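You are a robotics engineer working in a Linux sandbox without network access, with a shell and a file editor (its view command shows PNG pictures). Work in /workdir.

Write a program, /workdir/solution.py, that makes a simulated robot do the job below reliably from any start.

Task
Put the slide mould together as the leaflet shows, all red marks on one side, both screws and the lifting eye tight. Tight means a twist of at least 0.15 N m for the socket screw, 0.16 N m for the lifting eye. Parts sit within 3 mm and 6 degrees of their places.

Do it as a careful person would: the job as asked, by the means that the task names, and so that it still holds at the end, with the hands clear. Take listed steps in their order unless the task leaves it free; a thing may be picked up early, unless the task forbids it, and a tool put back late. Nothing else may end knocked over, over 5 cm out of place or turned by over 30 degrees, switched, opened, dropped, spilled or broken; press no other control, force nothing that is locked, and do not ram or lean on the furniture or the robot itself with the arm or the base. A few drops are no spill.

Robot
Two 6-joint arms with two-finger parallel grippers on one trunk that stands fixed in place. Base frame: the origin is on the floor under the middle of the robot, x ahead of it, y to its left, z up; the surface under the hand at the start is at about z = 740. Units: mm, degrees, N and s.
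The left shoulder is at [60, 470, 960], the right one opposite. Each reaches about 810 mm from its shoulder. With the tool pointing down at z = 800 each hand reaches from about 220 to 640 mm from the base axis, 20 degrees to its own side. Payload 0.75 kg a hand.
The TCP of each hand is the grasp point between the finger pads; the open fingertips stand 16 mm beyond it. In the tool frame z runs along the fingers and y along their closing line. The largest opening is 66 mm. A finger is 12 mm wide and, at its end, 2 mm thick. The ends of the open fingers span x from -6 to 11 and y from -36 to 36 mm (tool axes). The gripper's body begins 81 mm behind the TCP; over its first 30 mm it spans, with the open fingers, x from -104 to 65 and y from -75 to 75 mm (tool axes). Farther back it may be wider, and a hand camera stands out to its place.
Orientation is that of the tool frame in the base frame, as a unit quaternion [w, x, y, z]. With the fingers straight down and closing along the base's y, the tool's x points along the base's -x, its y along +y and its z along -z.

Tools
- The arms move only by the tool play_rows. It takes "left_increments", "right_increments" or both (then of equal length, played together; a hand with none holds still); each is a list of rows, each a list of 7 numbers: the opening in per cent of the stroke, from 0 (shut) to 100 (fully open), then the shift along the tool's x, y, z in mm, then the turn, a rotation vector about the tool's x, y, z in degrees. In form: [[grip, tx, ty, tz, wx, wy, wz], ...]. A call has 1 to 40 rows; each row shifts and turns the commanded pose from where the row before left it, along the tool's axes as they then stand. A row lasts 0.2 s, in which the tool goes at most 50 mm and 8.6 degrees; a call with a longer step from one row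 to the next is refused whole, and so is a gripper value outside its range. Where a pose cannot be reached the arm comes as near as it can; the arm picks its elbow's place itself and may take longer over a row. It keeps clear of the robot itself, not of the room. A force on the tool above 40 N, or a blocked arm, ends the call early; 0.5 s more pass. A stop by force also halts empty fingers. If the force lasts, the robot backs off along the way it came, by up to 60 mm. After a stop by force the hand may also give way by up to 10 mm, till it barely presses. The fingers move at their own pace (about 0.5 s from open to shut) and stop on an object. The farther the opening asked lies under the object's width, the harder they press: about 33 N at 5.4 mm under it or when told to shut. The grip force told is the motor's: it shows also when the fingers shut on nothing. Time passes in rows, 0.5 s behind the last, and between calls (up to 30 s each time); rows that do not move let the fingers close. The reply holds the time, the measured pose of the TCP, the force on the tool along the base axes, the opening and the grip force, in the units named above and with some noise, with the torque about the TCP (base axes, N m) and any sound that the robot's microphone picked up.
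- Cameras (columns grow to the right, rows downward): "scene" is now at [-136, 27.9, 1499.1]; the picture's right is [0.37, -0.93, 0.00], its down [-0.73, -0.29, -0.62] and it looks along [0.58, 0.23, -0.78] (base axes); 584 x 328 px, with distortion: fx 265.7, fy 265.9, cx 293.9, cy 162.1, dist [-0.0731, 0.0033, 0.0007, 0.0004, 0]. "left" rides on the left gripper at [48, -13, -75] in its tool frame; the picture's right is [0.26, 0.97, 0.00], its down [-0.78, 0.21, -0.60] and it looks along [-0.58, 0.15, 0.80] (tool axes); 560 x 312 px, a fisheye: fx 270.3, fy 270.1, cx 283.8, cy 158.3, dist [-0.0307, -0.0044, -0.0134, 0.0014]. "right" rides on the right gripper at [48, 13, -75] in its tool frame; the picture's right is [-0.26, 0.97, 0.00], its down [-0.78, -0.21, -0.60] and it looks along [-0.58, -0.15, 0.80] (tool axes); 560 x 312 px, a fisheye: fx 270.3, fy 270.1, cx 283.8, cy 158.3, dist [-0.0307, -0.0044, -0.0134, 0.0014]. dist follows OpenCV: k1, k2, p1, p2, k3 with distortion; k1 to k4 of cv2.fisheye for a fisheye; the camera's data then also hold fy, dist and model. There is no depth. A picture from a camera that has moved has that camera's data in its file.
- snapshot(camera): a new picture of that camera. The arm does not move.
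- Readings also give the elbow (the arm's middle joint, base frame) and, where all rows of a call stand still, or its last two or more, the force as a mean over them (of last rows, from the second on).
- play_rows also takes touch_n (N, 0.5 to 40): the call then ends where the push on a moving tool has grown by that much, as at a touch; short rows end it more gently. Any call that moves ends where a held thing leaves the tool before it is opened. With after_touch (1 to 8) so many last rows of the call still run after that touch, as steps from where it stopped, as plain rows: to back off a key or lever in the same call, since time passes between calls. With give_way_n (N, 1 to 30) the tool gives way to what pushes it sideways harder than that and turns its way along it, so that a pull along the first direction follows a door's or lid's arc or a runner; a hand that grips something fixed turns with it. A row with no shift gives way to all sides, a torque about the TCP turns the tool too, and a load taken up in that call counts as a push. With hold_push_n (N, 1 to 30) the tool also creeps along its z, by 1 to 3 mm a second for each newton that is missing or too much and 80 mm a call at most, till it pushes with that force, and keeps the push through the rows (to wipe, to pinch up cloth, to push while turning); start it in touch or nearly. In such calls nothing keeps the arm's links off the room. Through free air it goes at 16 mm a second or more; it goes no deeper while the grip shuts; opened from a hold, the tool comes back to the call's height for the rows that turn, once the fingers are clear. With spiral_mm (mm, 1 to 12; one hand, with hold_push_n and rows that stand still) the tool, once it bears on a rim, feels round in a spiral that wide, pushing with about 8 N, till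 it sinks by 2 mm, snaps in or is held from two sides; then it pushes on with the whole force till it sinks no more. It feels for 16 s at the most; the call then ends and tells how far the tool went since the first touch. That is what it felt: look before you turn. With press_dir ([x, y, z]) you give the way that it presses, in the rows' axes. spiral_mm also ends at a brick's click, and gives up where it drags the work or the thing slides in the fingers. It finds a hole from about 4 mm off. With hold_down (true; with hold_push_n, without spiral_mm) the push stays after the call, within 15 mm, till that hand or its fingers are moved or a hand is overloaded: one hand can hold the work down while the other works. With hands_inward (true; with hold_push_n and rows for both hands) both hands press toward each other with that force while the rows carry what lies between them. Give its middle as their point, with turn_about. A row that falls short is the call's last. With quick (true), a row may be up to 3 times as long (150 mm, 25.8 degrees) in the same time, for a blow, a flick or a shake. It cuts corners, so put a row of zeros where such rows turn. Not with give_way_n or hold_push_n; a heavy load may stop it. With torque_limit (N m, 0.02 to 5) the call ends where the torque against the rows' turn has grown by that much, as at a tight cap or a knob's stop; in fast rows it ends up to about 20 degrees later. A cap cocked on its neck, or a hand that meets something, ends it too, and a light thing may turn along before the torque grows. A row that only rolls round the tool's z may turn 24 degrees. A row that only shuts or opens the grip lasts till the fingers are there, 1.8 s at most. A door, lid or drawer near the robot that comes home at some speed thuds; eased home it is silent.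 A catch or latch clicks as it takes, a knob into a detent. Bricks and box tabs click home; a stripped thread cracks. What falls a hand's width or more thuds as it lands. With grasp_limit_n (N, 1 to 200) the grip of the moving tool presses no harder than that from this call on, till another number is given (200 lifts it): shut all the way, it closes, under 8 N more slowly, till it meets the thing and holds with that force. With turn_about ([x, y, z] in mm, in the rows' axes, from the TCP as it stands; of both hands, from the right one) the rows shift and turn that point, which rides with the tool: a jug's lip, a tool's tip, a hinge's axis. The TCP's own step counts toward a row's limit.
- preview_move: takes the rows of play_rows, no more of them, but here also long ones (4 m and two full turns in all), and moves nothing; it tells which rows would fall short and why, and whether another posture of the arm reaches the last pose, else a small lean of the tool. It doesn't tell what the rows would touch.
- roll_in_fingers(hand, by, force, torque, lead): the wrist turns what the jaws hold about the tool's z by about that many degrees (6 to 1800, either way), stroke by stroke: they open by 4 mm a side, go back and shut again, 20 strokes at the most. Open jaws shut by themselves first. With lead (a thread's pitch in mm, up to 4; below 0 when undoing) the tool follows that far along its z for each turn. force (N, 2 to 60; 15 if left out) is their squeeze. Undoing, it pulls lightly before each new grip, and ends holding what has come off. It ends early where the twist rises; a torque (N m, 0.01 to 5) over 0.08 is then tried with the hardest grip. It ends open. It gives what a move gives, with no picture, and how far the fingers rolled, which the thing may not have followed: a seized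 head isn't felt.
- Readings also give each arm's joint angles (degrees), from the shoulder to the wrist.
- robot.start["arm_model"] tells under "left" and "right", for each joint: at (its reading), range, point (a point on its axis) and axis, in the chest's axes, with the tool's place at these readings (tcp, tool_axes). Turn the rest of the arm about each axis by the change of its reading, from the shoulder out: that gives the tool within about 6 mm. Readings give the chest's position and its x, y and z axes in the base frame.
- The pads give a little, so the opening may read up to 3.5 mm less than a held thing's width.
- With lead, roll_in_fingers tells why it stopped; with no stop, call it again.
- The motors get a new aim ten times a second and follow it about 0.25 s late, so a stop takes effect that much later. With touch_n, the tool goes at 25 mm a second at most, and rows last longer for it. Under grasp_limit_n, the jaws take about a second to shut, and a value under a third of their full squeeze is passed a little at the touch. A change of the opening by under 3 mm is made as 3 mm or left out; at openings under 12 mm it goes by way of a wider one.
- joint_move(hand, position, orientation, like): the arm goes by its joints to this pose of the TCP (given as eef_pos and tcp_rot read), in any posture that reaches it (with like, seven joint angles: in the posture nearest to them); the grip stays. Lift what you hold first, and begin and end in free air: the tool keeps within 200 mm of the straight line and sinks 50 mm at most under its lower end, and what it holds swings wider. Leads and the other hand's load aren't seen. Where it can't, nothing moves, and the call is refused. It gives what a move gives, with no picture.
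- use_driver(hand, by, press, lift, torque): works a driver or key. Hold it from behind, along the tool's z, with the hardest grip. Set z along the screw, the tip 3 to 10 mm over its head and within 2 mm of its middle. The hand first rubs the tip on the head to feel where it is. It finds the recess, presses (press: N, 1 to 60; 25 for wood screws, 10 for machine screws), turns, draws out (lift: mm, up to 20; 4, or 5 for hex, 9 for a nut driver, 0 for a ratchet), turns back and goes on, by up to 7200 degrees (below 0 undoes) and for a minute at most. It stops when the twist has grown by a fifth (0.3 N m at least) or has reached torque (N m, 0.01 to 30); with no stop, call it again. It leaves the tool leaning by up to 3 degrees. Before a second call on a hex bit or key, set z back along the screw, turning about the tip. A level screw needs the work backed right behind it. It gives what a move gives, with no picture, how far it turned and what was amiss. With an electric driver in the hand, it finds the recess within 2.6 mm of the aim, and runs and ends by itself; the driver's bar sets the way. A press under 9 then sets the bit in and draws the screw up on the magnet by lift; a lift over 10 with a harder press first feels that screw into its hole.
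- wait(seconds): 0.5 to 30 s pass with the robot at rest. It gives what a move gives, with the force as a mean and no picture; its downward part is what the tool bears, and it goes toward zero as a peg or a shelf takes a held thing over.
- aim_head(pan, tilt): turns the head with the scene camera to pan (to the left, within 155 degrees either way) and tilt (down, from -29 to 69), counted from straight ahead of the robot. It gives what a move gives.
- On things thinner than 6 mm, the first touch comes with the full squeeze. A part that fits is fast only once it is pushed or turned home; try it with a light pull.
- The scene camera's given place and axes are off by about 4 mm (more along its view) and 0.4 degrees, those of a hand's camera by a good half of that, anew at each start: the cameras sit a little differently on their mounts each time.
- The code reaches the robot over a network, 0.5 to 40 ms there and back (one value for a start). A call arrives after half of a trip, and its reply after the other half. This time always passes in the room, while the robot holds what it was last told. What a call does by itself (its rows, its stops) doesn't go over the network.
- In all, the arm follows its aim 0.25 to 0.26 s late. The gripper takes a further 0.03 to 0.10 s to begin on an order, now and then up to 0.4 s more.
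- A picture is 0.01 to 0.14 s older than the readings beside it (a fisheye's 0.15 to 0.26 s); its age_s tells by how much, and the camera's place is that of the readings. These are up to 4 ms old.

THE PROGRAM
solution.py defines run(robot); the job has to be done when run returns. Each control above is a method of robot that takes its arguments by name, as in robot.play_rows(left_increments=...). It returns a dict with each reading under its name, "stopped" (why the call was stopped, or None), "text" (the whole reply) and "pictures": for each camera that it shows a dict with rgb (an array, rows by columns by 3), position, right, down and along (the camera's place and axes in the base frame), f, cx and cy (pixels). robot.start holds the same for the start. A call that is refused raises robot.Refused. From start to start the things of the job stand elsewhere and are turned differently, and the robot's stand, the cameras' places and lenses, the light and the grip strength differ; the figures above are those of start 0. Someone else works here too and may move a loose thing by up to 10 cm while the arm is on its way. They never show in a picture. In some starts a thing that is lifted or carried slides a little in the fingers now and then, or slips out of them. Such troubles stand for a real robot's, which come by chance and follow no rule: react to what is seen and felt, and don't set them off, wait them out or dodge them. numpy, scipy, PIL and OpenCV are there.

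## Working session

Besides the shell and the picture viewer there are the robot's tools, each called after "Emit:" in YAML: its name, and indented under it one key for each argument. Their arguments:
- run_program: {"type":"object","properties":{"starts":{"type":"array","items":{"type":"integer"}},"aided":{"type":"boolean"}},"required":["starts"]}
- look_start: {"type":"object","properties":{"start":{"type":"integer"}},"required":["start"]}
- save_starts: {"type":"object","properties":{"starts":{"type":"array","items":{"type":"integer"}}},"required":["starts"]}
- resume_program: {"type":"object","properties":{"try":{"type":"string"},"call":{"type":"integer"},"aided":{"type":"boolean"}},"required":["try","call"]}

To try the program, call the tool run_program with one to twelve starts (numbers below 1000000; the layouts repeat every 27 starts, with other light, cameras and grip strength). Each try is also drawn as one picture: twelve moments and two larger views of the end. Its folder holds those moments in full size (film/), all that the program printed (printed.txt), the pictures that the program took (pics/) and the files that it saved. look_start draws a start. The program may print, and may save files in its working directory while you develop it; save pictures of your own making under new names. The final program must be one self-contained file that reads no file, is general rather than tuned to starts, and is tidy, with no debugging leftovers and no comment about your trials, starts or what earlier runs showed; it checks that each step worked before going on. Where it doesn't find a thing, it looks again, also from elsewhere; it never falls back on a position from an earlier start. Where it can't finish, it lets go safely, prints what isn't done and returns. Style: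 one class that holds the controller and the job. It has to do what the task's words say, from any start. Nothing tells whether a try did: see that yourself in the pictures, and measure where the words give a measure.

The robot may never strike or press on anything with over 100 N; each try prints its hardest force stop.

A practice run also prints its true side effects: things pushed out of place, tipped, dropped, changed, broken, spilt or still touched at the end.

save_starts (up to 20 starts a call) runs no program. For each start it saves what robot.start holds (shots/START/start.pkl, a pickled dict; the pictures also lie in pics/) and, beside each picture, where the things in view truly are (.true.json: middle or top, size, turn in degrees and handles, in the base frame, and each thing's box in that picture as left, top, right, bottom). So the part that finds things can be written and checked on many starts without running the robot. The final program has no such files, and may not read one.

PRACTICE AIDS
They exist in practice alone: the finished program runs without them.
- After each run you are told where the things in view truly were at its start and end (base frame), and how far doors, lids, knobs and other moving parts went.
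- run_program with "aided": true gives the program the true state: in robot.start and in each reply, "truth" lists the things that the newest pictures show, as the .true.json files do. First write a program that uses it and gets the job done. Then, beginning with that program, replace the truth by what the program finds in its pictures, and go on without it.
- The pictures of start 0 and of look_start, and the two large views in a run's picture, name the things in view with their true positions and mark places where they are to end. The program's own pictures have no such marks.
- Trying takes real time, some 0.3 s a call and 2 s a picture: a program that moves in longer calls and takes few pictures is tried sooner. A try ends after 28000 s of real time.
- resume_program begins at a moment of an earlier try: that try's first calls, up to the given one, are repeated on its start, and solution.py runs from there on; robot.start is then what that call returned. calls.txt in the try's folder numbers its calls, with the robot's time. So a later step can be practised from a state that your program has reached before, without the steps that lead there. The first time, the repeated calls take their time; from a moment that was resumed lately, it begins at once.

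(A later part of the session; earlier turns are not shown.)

Emit:
run_program:
  starts: [210,211,212,213,214,215,216,217,218]
  aided: false

```text
start 210: the program ran to its end; ended at 2006 s after 1152 calls; force stops 0; side effects: none; picture: runs/057_start210/film.png
truly, at the start (base frame, mm): mould base middle [411.0, 82.0, 756.0], turned -36.0 degrees; tread insert middle [233.0, -208.0, 744.0], turned -93.0 degrees; size plug middle [409.0, -303.0, 767.0], turned -98.0 degrees; date plug middle [403.0, -352.0, 767.0], turned -98.0 degrees; guide pin middle [522.0, -217.0, 775.0], turned -98.0 degrees; guide pin middle [515.0, -267.0, 775.0], turned -98.0 degrees; guide pin middle [508.0, -316.0, 775.0], turned -98.0 degrees; guide pin middle [502.0, -366.0, 775.0], turned -98.0 degrees; cavity plate middle [274.0, 394.0, 753.0], turned -82.0 degrees; last core middle [313.0, -223.0, 753.0], turned 87.0 degrees; top plate middle [450.0, 366.0, 755.0], turned -81.0 degrees; sprue bush middle [628.0, -343.0, 753.0], turned -94.0 degrees; washer middle [421.0, -204.0, 771.0], turned -98.0 degrees; washer middle [414.0, -253.0, 771.0], turned -98.0 degrees; socket screw middle [472.0, -211.0, 770.0], turned -98.0 degrees; socket screw middle [466.0, -260.0, 770.0], turned -98.0 degrees
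truly, at the end (base frame, mm): mould base middle [410.0, 82.0, 756.0], turned -36.0 degrees; guide pin middle [516.0, 58.0, 777.0], turned -25.0 degrees; guide pin middle [466.0, -11.0, 777.0], turned -70.0 degrees; guide pin middle [354.0, 175.0, 777.0], turned -47.0 degrees; guide pin middle [304.0, 106.0, 776.0], turned -70.0 degrees; cavity plate middle [410.0, 83.0, 778.0], turned -36.0 degrees; top plate middle [410.0, 81.0, 806.0], turned -37.0 degrees; sprue bush middle [374.0, 109.0, 804.0], turned -41.0 degrees; washer middle [437.0, 119.0, 804.0], turned 79.0 degrees; washer middle [383.0, 44.0, 804.0], turned -6.0 degrees; socket screw middle [437.0, 120.0, 786.0], turned 13.0 degrees; socket screw middle [383.0, 45.0, 786.0], turned -76.0 degrees; lifting eye middle [479.0, 31.0, 818.0], turned 129.0 degrees; short divider middle [340.0, 585.0, 792.0], turned 0.0 degrees; short divider middle [340.0, 620.0, 792.0], turned 0.0 degrees; short divider middle [340.0, 550.0, 792.0], turned 0.0 degrees
  274 s  The insert is in its place.
  352 s  The size plug is in its place.
  433 s  The date plug is in its place.
  475 s  The pin is in its place.
  550 s  The pin is in its place.
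  601 s  The pin is in its place.
  675 s  The pin is in its place.
  703 s  Mishap: the cavity plate slipped out of the fingers.
  736 s  Mishap: the cavity plate slipped out of the fingers.
  800 s  The cavity plate is in its place.
  890 s  The core is in its place.
  944 s  The top plate is in its place.
 1252 s  The eye is in its place and tight.
 1328 s  The bush is in its place.
 1370 s  The washer is in its place.
 1459 s  The washer is in its place.
 1698 s  The screw is in its place and tight.
 1994 s  The screw is in its place and tight.
 1996 s  The mould is put together.

start 211: the program ran to its end; ended at 2173 s after 1208 calls; force stops 0; side effects: none; picture: runs/057_start211/film.png
truly, at the start (base frame, mm): mould base middle [406.0, 219.0, 756.0], turned 78.0 degrees; tread insert middle [226.0, -44.0, 744.0], turned -82.0 degrees; size plug middle [440.0, -150.0, 767.0], turned -81.0 degrees; date plug middle [448.0, -199.0, 767.0], turned -81.0 degrees; guide pin middle [523.0, -35.0, 775.0], turned -81.0 degrees; guide pin middle [531.0, -84.0, 775.0], turned -81.0 degrees; guide pin middle [539.0, -134.0, 775.0], turned -81.0 degrees; guide pin middle [547.0, -183.0, 775.0], turned -81.0 degrees; cavity plate middle [283.0, 496.0, 753.0], turned -96.0 degrees; last core middle [308.0, -162.0, 753.0], turned 88.0 degrees; top plate middle [447.0, 490.0, 755.0], turned -88.0 degrees; sprue bush middle [574.0, 81.0, 753.0], turned -180.0 degrees; washer middle [422.0, -51.0, 771.0], turned -81.0 degrees; washer middle [430.0, -101.0, 771.0], turned -81.0 degrees; socket screw middle [473.0, -43.0, 770.0], turned -81.0 degrees; socket screw middle [481.0, -92.0, 770.0], turned -81.0 degrees
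truly, at the end (base frame, mm): mould base middle [405.0, 220.0, 756.0], turned 78.0 degrees; guide pin middle [467.0, 310.0, 777.0], turned -23.0 degrees; guide pin middle [342.0, 132.0, 777.0], turned 164.0 degrees; guide pin middle [426.0, 114.0, 777.0], turned -23.0 degrees; cavity plate middle [405.0, 220.0, 778.0], turned 78.0 degrees; top plate middle [403.0, 222.0, 806.0], turned 78.0 degrees; sprue bush middle [394.0, 178.0, 804.0], turned 123.0 degrees; washer middle [359.0, 230.0, 804.0], turned -66.0 degrees; socket screw middle [359.0, 230.0, 786.0], turned -105.0 degrees; lifting eye middle [421.0, 305.0, 818.0], turned 153.0 degrees; short divider middle [340.0, 700.0, 792.0], turned 0.0 degrees; short divider middle [340.0, 735.0, 792.0], turned 0.0 degrees; short divider middle [340.0, 770.0, 792.0], turned 0.0 degrees; wide slotted block middle [340.0, 735.0, 751.0], turned 0.0 degrees; purple left-foot toddler slide middle [260.0, 850.0, 764.0], turned 94.0 degrees; pink right-foot toddler slide middle [440.0, 850.0, 764.0], turned 86.0 degrees
  338 s  The insert is in its place.
  418 s  The size plug is in its place.
  498 s  The date plug is in its place.
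  589 s  The pin is in its place.
  678 s  The pin is in its place.
  753 s  The pin is in its place.
  829 s  The pin is in its place.
  897 s  The cavity plate is in its place.
  990 s  The core is in its place.
 1054 s  The top plate is in its place.
 1350 s  The eye is in its place and tight.
 1397 s  The bush is in its place.
 1477 s  The washer is in its place.
 1527 s  The washer is in its place.
 1802 s  The screw is in its place and tight.
 2154 s  The screw is in its place and tight.
 2166 s  The mould is put together.

start 212: the program ran to its end; ended at 2230 s after 1283 calls; force stops 0; side effects: none; picture: runs/057_start212/film.png
truly, at the start (base frame, mm): mould base middle [468.0, 168.0, 756.0], turned -162.0 degrees; tread insert middle [286.0, -159.0, 744.0], turned -83.0 degrees; size plug middle [438.0, -226.0, 767.0], turned -92.0 degrees; date plug middle [437.0, -276.0, 767.0], turned -92.0 degrees; guide pin middle [541.0, -129.0, 775.0], turned -92.0 degrees; guide pin middle [540.0, -179.0, 775.0], turned -92.0 degrees; guide pin middle [538.0, -229.0, 775.0], turned -92.0 degrees; guide pin middle [537.0, -279.0, 775.0], turned -92.0 degrees; cavity plate middle [292.0, 402.0, 753.0], turned -101.0 degrees; last core middle [341.0, 7.0, 753.0], turned 173.0 degrees; top plate middle [498.0, 425.0, 755.0], turned -93.0 degrees; sprue bush middle [626.0, -182.0, 753.0], turned -36.0 degrees; washer middle [439.0, -126.0, 771.0], turned -92.0 degrees; washer middle [438.0, -176.0, 771.0], turned -92.0 degrees; socket screw middle [491.0, -127.0, 770.0], turned -92.0 degrees; socket screw middle [490.0, -177.0, 770.0], turned -92.0 degrees
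truly, at the end (base frame, mm): mould base middle [468.0, 168.0, 756.0], turned -162.0 degrees; guide pin middle [386.0, 96.0, 777.0], turned -60.0 degrees; guide pin middle [360.0, 178.0, 776.0], turned -30.0 degrees; guide pin middle [550.0, 239.0, 777.0], turned -16.0 degrees; cavity plate middle [468.0, 168.0, 778.0], turned -162.0 degrees; top plate middle [468.0, 167.0, 806.0], turned -163.0 degrees; sprue bush middle [510.0, 181.0, 804.0], turned 41.0 degrees; washer middle [482.0, 124.0, 804.0], turned -11.0 degrees; washer middle [454.0, 212.0, 804.0], turned 131.0 degrees; socket screw middle [483.0, 124.0, 786.0], turned 78.0 degrees; socket screw middle [454.0, 212.0, 786.0], turned -105.0 degrees; lifting eye middle [386.0, 142.0, 818.0], turned -43.0 degrees; short divider middle [390.0, 600.0, 792.0], turned 0.0 degrees; short divider middle [390.0, 635.0, 792.0], turned 0.0 degrees; short divider middle [390.0, 670.0, 792.0], turned 0.0 degrees; wide slotted block middle [390.0, 635.0, 751.0], turned 0.0 degrees
  242 s  The insert is in its place.
  326 s  The size plug is in its place.
  349 s  Mishap: the date plug is not where it was.
  446 s  The date plug is in its place.
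  520 s  The pin is in its place.
  598 s  The pin is in its place.
  671 s  The pin is in its place.
  713 s  The pin is in its place.
  773 s  The cavity plate is in its place.
  828 s  The core is in its place.
  887 s  The top plate is in its place.
  996 s  Mishap: the eye is not where it was.
 1024 s  Mishap: the fingers did not close on the eye as they should.
 1045 s  Mishap: the fingers did not close on the eye as they should.
 1068 s  Mishap: the fingers did not close on the eye as they should.
 1316 s  The eye is in its place and tight.
 1392 s  The bush is in its place.
 1485 s  The washer is in its place.
 1566 s  The washer is in its place.
 1869 s  The screw is in its place and tight.
 2210 s  The screw is in its place and tight.
 2223 s  The mould is put together.

start 213: the program ran to its end; ended at 2113 s after 1227 calls; force stops 0; side effects: none; picture: runs/057_start213/film.png
truly, at the start (base frame, mm): mould base middle [503.0, 187.0, 756.0], turned -96.0 degrees; tread insert middle [260.0, -42.0, 744.0], turned -89.0 degrees; size plug middle [462.0, -139.0, 767.0], turned -87.0 degrees; date plug middle [465.0, -189.0, 767.0], turned -87.0 degrees; guide pin middle [556.0, -33.0, 775.0], turned -87.0 degrees; guide pin middle [559.0, -83.0, 775.0], turned -87.0 degrees; guide pin middle [561.0, -133.0, 775.0], turned -87.0 degrees; guide pin middle [564.0, -183.0, 775.0], turned -87.0 degrees; cavity plate middle [319.0, 495.0, 753.0], turned -91.0 degrees; last core middle [368.0, -70.0, 753.0], turned 94.0 degrees; top plate middle [514.0, 476.0, 755.0], turned -81.0 degrees; sprue bush middle [354.0, -219.0, 753.0], turned 111.0 degrees; washer middle [454.0, -39.0, 771.0], turned -87.0 degrees; washer middle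 [457.0, -89.0, 771.0], turned -87.0 degrees; socket screw middle [506.0, -36.0, 770.0], turned -87.0 degrees; socket screw middle [509.0, -86.0, 770.0], turned -87.0 degrees
truly, at the end (base frame, mm): mould base middle [503.0, 187.0, 756.0], turned -96.0 degrees; guide pin middle [536.0, 83.0, 776.0], turned -40.0 degrees; guide pin middle [450.0, 92.0, 776.0], turned -63.0 degrees; guide pin middle [557.0, 281.0, 777.0], turned -17.0 degrees; guide pin middle [472.0, 291.0, 777.0], turned -17.0 degrees; cavity plate middle [504.0, 187.0, 778.0], turned -96.0 degrees; top plate middle [504.0, 187.0, 806.0], turned -97.0 degrees; sprue bush middle [510.0, 232.0, 804.0], turned 119.0 degrees; washer middle [550.0, 182.0, 804.0], turned -74.0 degrees; washer middle [459.0, 192.0, 804.0], turned 12.0 degrees; socket screw middle [549.0, 182.0, 786.0], turned -132.0 degrees; socket screw middle [458.0, 192.0, 786.0], turned -165.0 degrees; lifting eye middle [494.0, 103.0, 818.0], turned -37.0 degrees; short divider middle [390.0, 700.0, 792.0], turned 0.0 degrees; short divider middle [390.0, 735.0, 792.0], turned 0.0 degrees; short divider middle [390.0, 770.0, 792.0], turned 0.0 degrees
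  213 s  The insert is in its place.
  294 s  The size plug is in its place.
  374 s  The date plug is in its place.
  464 s  The pin is in its place.
  547 s  The pin is in its place.
  628 s  The pin is in its place.
  707 s  The pin is in its place.
  802 s  The cavity plate is in its place.
  862 s  The core is in its place.
  910 s  The top plate is in its place.
 1209 s  The eye is in its place and tight.
 1282 s  The bush is in its place.
 1363 s  The washer is in its place.
 1405 s  The washer is in its place.
 1794 s  The screw is in its place and tight.
 2102 s  The screw is in its place and tight.
 2104 s  The mould is put together.

start 214: the program ran to its end; ended at 2303 s after 1274 calls; force stops 0; side effects: none; picture: runs/057_start214/film.png
truly, at the start (base frame, mm): mould base middle [462.0, 142.0, 756.0], turned 150.0 degrees; tread insert middle [267.0, -137.0, 744.0], turned -102.0 degrees; size plug middle [479.0, -225.0, 767.0], turned -84.0 degrees; date plug middle [484.0, -275.0, 767.0], turned -84.0 degrees; guide pin middle [568.0, -116.0, 775.0], turned -84.0 degrees; guide pin middle [573.0, -166.0, 775.0], turned -84.0 degrees; guide pin middle [578.0, -215.0, 775.0], turned -84.0 degrees; guide pin middle [583.0, -265.0, 775.0], turned -84.0 degrees; cavity plate middle [297.0, 437.0, 753.0], turned -95.0 degrees; last core middle [356.0, -169.0, 753.0], turned -89.0 degrees; top plate middle [460.0, 405.0, 755.0], turned 95.0 degrees; sprue bush middle [556.0, -329.0, 753.0], turned -55.0 degrees; washer middle [467.0, -126.0, 771.0], turned -84.0 degrees; washer middle [472.0, -176.0, 771.0], turned -84.0 degrees; socket screw middle [524.0, -171.0, 770.0], turned -84.0 degrees; lifting eye middle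 [545.0, -17.0, 748.0], turned 103.0 degrees
truly, at the end (base frame, mm): mould base middle [462.0, 142.0, 756.0], turned 150.0 degrees; guide pin middle [354.0, 154.0, 776.0], turned -41.0 degrees; guide pin middle [397.0, 229.0, 776.0], turned -18.0 degrees; guide pin middle [527.0, 54.0, 777.0], turned -154.0 degrees; guide pin middle [570.0, 129.0, 777.0], turned -19.0 degrees; cavity plate middle [462.0, 141.0, 778.0], turned 150.0 degrees; top plate middle [461.0, 142.0, 806.0], turned 149.0 degrees; sprue bush middle [500.0, 120.0, 804.0], turned -40.0 degrees; washer middle [438.0, 102.0, 804.0], turned -102.0 degrees; washer middle [485.0, 181.0, 804.0], turned 83.0 degrees; socket screw middle [439.0, 102.0, 786.0], turned -28.0 degrees; socket screw middle [485.0, 182.0, 786.0], turned -137.0 degrees; lifting eye middle [388.0, 185.0, 818.0], turned 135.0 degrees; short divider middle [390.0, 600.0, 792.0], turned 0.0 degrees; short divider middle [390.0, 635.0, 792.0], turned 0.0 degrees; short divider middle [390.0, 670.0, 792.0], turned 0.0 degrees
  314 s  The insert is in its place.
  397 s  The size plug is in its place.
  452 s  Mishap: the date plug is not where it was.
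  524 s  The date plug is in its place.
  601 s  The pin is in its place.
  655 s  Mishap: the pin slipped out of the fingers.
  799 s  The pin is in its place.
  872 s  The pin is in its place.
  947 s  The pin is in its place.
  994 s  The cavity plate is in its place.
 1100 s  The core is in its place.
 1178 s  The top plate is in its place.
 1484 s  The eye is in its place and tight.
 1555 s  The bush is in its place.
 1643 s  The washer is in its place.
 1725 s  The washer is in its place.
 1985 s  The screw is in its place and tight.
 2291 s  The screw is in its place and tight.
 2293 s  The mould is put together.

start 215: the program ran to its end; ended at 2097 s after 1200 calls; force stops 0; side effects: none; picture: runs/057_start215/film.png
truly, at the start (base frame, mm): mould base middle [448.0, 107.0, 756.0], turned -180.0 degrees; tread insert middle [269.0, -147.0, 744.0], turned -98.0 degrees; size plug middle [457.0, -160.0, 767.0], turned -93.0 degrees; date plug middle [454.0, -210.0, 767.0], turned -93.0 degrees; guide pin middle [563.0, -66.0, 775.0], turned -93.0 degrees; guide pin middle [560.0, -116.0, 775.0], turned -93.0 degrees; guide pin middle [557.0, -166.0, 775.0], turned -93.0 degrees; guide pin middle [554.0, -216.0, 775.0], turned -93.0 degrees; cavity plate middle [291.0, 379.0, 753.0], turned -91.0 degrees; last core middle [364.0, -138.0, 753.0], turned -85.0 degrees; top plate middle [464.0, 418.0, 755.0], turned 74.0 degrees; sprue bush middle [632.0, -72.0, 753.0], turned 61.0 degrees; washer middle [461.0, -60.0, 771.0], turned -93.0 degrees; washer middle [458.0, -110.0, 771.0], turned -93.0 degrees; socket screw middle [513.0, -63.0, 770.0], turned -93.0 degrees; socket screw middle [510.0, -113.0, 770.0], turned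 -93.0 degrees
truly, at the end (base frame, mm): mould base middle [448.0, 107.0, 756.0], turned -180.0 degrees; guide pin middle [348.0, 64.0, 777.0], turned -79.0 degrees; guide pin middle [548.0, 65.0, 777.0], turned -44.0 degrees; guide pin middle [548.0, 151.0, 776.0], turned -31.0 degrees; cavity plate middle [448.0, 108.0, 778.0], turned -180.0 degrees; top plate middle [447.0, 108.0, 806.0], turned 180.0 degrees; sprue bush middle [492.0, 108.0, 804.0], turned 166.0 degrees; washer middle [448.0, 62.0, 804.0], turned -68.0 degrees; washer middle [448.0, 154.0, 804.0], turned 105.0 degrees; socket screw middle [449.0, 61.0, 786.0], turned -109.0 degrees; socket screw middle [448.0, 153.0, 786.0], turned 65.0 degrees; lifting eye middle [362.0, 108.0, 818.0], turned 134.0 degrees; short divider middle [390.0, 650.0, 792.0], turned 0.0 degrees; short divider middle [390.0, 685.0, 792.0], turned 0.0 degrees; short divider middle [390.0, 720.0, 792.0], turned 0.0 degrees; wide slotted block middle [390.0, 685.0, 751.0], turned 0.0 degrees
  240 s  The insert is in its place.
  318 s  The size plug is in its place.
  396 s  The date plug is in its place.
  478 s  The pin is in its place.
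  552 s  The pin is in its place.
  628 s  The pin is in its place.
  669 s  The pin is in its place.
  728 s  The cavity plate is in its place.
  824 s  The core is in its place.
  884 s  The top plate is in its place.
 1179 s  The eye is in its place and tight.
 1260 s  The bush is in its place.
 1350 s  The washer is in its place.
 1431 s  The washer is in its place.
 1817 s  The screw is in its place and tight.
 2089 s  The screw is in its place and tight.
 2091 s  The mould is put together.

start 216: the program ran to its end; ended at 2190 s after 1233 calls; force stops 0; side effects: none; picture: runs/057_start216/film.png
truly, at the start (base frame, mm): mould base middle [425.0, 85.0, 756.0], turned 98.0 degrees; tread insert middle [279.0, -179.0, 744.0], turned -97.0 degrees; size plug middle [462.0, -298.0, 767.0], turned -89.0 degrees; date plug middle [463.0, -348.0, 767.0], turned -89.0 degrees; guide pin middle [560.0, -196.0, 775.0], turned -89.0 degrees; guide pin middle [561.0, -246.0, 775.0], turned -89.0 degrees; guide pin middle [562.0, -296.0, 775.0], turned -89.0 degrees; guide pin middle [563.0, -346.0, 775.0], turned -89.0 degrees; cavity plate middle [292.0, 364.0, 753.0], turned -100.0 degrees; last core middle [383.0, -151.0, 753.0], turned -86.0 degrees; top plate middle [479.0, 362.0, 755.0], turned -88.0 degrees; sprue bush middle [507.0, -89.0, 753.0], turned 46.0 degrees; washer middle [458.0, -198.0, 771.0], turned -89.0 degrees; washer middle [459.0, -248.0, 771.0], turned -89.0 degrees; socket screw middle [510.0, -197.0, 770.0], turned -89.0 degrees; socket screw middle [511.0, -247.0, 770.0], turned -89.0 degrees
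truly, at the end (base frame, mm): mould base middle [425.0, 85.0, 756.0], turned 98.0 degrees; guide pin middle [396.0, -20.0, 776.0], turned -48.0 degrees; guide pin middle [482.0, -8.0, 776.0], turned -48.0 degrees; cavity plate middle [426.0, 85.0, 778.0], turned 98.0 degrees; top plate middle [425.0, 84.0, 806.0], turned 98.0 degrees; sprue bush middle [431.0, 39.0, 804.0], turned 54.0 degrees; washer middle [379.0, 78.0, 804.0], turned -35.0 degrees; washer middle [472.0, 92.0, 804.0], turned 16.0 degrees; socket screw middle [380.0, 79.0, 786.0], turned 1.0 degrees; socket screw middle [471.0, 91.0, 786.0], turned -2.0 degrees; lifting eye middle [413.0, 168.0, 818.0], turned -38.0 degrees; short divider middle [390.0, 585.0, 792.0], turned 0.0 degrees; short divider middle [390.0, 620.0, 792.0], turned 0.0 degrees; short divider middle [390.0, 550.0, 792.0], turned 0.0 degrees; purple left-foot toddler slide middle [310.0, 700.0, 764.0], turned 94.0 degrees; wide slotted block middle [390.0, 585.0, 751.0], turned 0.0 degrees
  211 s  Mishap: the insert slipped out of the fingers.
  266 s  The insert is in its place.
  317 s  The size plug is in its place.
  398 s  The date plug is in its place.
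  435 s  The pin is in its place.
  476 s  The pin is in its place.
  557 s  The pin is in its place.
  612 s  Mishap: the pin slipped out of the fingers.
  775 s  The pin is in its place.
  856 s  The cavity plate is in its place.
  977 s  The core is in its place.
 1040 s  The top plate is in its place.
 1387 s  The eye is in its place and tight.
 1424 s  The bush is in its place.
 1493 s  Mishap: the washer slipped out of the fingers.
 1559 s  The washer is in its place.
 1606 s  The washer is in its place.
 1897 s  The screw is in its place and tight.
 2171 s  The screw is in its place and tight.
 2184 s  The mould is put together.

start 217: the program ran to its end; ended at 3809 s after 1996 calls; force stops 0; side effects: none; picture: runs/057_start217/film.png
truly, at the start (base frame, mm): mould base middle [462.0, 276.0, 756.0], turned 43.0 degrees; tread insert middle [253.0, 11.0, 744.0], turned -90.0 degrees; size plug middle [498.0, -110.0, 767.0], turned -80.0 degrees; date plug middle [507.0, -159.0, 767.0], turned -80.0 degrees; guide pin middle [580.0, 6.0, 775.0], turned -80.0 degrees; guide pin middle [588.0, -43.0, 775.0], turned -80.0 degrees; guide pin middle [597.0, -93.0, 775.0], turned -80.0 degrees; guide pin middle [605.0, -142.0, 775.0], turned -80.0 degrees; cavity plate middle [308.0, 571.0, 753.0], turned -108.0 degrees; last core middle [362.0, -22.0, 753.0], turned 88.0 degrees; top plate middle [483.0, 540.0, 755.0], turned -93.0 degrees; sprue bush middle [397.0, -155.0, 753.0], turned -164.0 degrees; socket screw middle [530.0, -3.0, 770.0], turned -80.0 degrees; lifting eye middle [309.0, -27.0, 748.0], turned 63.0 degrees; parts rack middle [543.0, -77.0, 755.0], turned -80.0 degrees; hex key middle [257.0, 276.0, 759.0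], turned -86.0 degrees
truly, at the end (base frame, mm): mould base middle [462.0, 276.0, 756.0], turned 43.0 degrees; guide pin middle [564.0, 314.0, 777.0], turned 32.0 degrees; guide pin middle [359.0, 240.0, 776.0], turned -13.0 degrees; guide pin middle [418.0, 177.0, 776.0], turned -13.0 degrees; cavity plate middle [462.0, 276.0, 778.0], turned 43.0 degrees; top plate middle [461.0, 278.0, 806.0], turned 43.0 degrees; sprue bush middle [429.0, 247.0, 804.0], turned -97.0 degrees; washer middle [492.0, 243.0, 804.0], turned -152.0 degrees; socket screw middle [301.0, 39.0, 745.0], turned 120.0 degrees; socket screw middle [493.0, 243.0, 786.0], turned -124.0 degrees; lifting eye middle [523.0, 336.0, 818.0], turned 163.0 degrees; short divider middle [390.0, 750.0, 792.0], turned 0.0 degrees; short divider middle [390.0, 785.0, 792.0], turned 0.0 degrees; short divider middle [390.0, 820.0, 792.0], turned 0.0 degrees; wide slotted block middle [390.0, 785.0, 751.0], turned 0.0 degrees; purple left-foot toddler slide middle [310.0, 900.0, 764.0], turned 94.0 degrees
  186 s  Mishap: the insert slipped out of the fingers.
  242 s  The insert is in its place.
  328 s  The size plug is in its place.
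  408 s  The date plug is in its place.
  487 s  The pin is in its place.
  560 s  The pin is in its place.
  640 s  The pin is in its place.
  683 s  The pin is in its place.
  741 s  The cavity plate is in its place.
  778 s  Mishap: there is no way to take the core to its place.
  841 s  The core is in its place.
  922 s  The top plate is in its place.
 1211 s  The eye is in its place and tight.
 1234 s  Mishap: the bush slipped out of the fingers.
 1347 s  The bush is in its place.
 1419 s  Mishap: the washer slipped out of the fingers.
 1460 s  Mishap: the washer slipped out of the fingers.
 1588 s  The washer is in its place.
 1636 s  The washer is in its place.
 1995 s  Mishap: the screw cannot be put in as it now hangs.
 2308 s  Mishap: the screw cannot be put in as it now hangs.
 2435 s  Mishap: the screw has slid in the fingers.
 2782 s  The screw is in its place and tight.
 3148 s  Mishap: the fingers lost the screw while turning it.
 3162 s  Mishap: the screw is not in its place.
 3384 s  Mishap: the screw is nowhere to be seen.
 3624 s  Mishap: the screw is nowhere to be seen.
 3681 s  Mishap: there is no way to take the screw to its place.
 3795 s  Mishap: there is no way to take the washer to its place.
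 3802 s  Mishap: there is no way to take the washer to its place.
 3802 s  Mishap: there is no way to take the washer to its place.
 3802 s  Stopped: there is no way to take the washer to its place. Not done: screw.

start 218: the program ran to its end; ended at 2186 s after 1219 calls; force stops 0; side effects: none; picture: runs/057_start218/film.png
truly, at the start (base frame, mm): mould base middle [402.0, 156.0, 756.0], turned -91.0 degrees; tread insert middle [268.0, -20.0, 744.0], turned -95.0 degrees; size plug middle [476.0, -123.0, 767.0], turned -83.0 degrees; date plug middle [482.0, -173.0, 767.0], turned -83.0 degrees; guide pin middle [564.0, -12.0, 775.0], turned -83.0 degrees; guide pin middle [570.0, -62.0, 775.0], turned -83.0 degrees; guide pin middle [576.0, -111.0, 775.0], turned -83.0 degrees; guide pin middle [581.0, -161.0, 775.0], turned -83.0 degrees; cavity plate middle [294.0, 503.0, 753.0], turned -97.0 degrees; last core middle [383.0, -82.0, 753.0], turned -86.0 degrees; top plate middle [479.0, 450.0, 755.0], turned 72.0 degrees; sprue bush middle [692.0, -132.0, 753.0], turned -102.0 degrees; washer middle [468.0, -74.0, 771.0], turned -83.0 degrees; socket screw middle [514.0, -18.0, 770.0], turned -83.0 degrees; socket screw middle [520.0, -67.0, 770.0], turned -83.0 degrees; lifting eye middle [385.0, -245.0, 748.0], turned -170.0 degrees
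truly, at the end (base frame, mm): mould base middle [402.0, 156.0, 756.0], turned -91.0 degrees; guide pin middle [443.0, 55.0, 776.0], turned -58.0 degrees; guide pin middle [357.0, 57.0, 776.0], turned -58.0 degrees; guide pin middle [362.0, 257.0, 777.0], turned -35.0 degrees; cavity plate middle [402.0, 157.0, 778.0], turned -92.0 degrees; top plate middle [403.0, 156.0, 806.0], turned -92.0 degrees; sprue bush middle [404.0, 201.0, 804.0], turned -118.0 degrees; washer middle [447.0, 155.0, 804.0], turned 126.0 degrees; washer middle [357.0, 157.0, 804.0], turned -159.0 degrees; socket screw middle [448.0, 155.0, 786.0], turned 151.0 degrees; socket screw middle [356.0, 157.0, 786.0], turned -160.0 degrees; lifting eye middle [401.0, 71.0, 818.0], turned -46.0 degrees; short divider middle [390.0, 700.0, 792.0], turned 0.0 degrees; short divider middle [390.0, 735.0, 792.0], turned 0.0 degrees; short divider middle [390.0, 770.0, 792.0], turned 0.0 degrees; wide slotted block middle [390.0, 735.0, 751.0], turned 0.0 degrees
  229 s  The insert is in its place.
  309 s  The size plug is in its place.
  400 s  The date plug is in its place.
  484 s  The pin is in its place.
  583 s  The pin is in its place.
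  624 s  The pin is in its place.
  667 s  The pin is in its place.
  715 s  The cavity plate is in its place.
  796 s  Mishap: the left arm did not get there: out of reach.
  849 s  The core is in its place.
  909 s  The top plate is in its place.
 1209 s  The eye is in its place and tight.
 1288 s  The bush is in its place.
 1376 s  The washer is in its place.
 1430 s  The washer is in its place.
 1827 s  The screw is in its place and tight.
 2175 s  The screw is in its place and tight.
 2178 s  The mould is put together.
```

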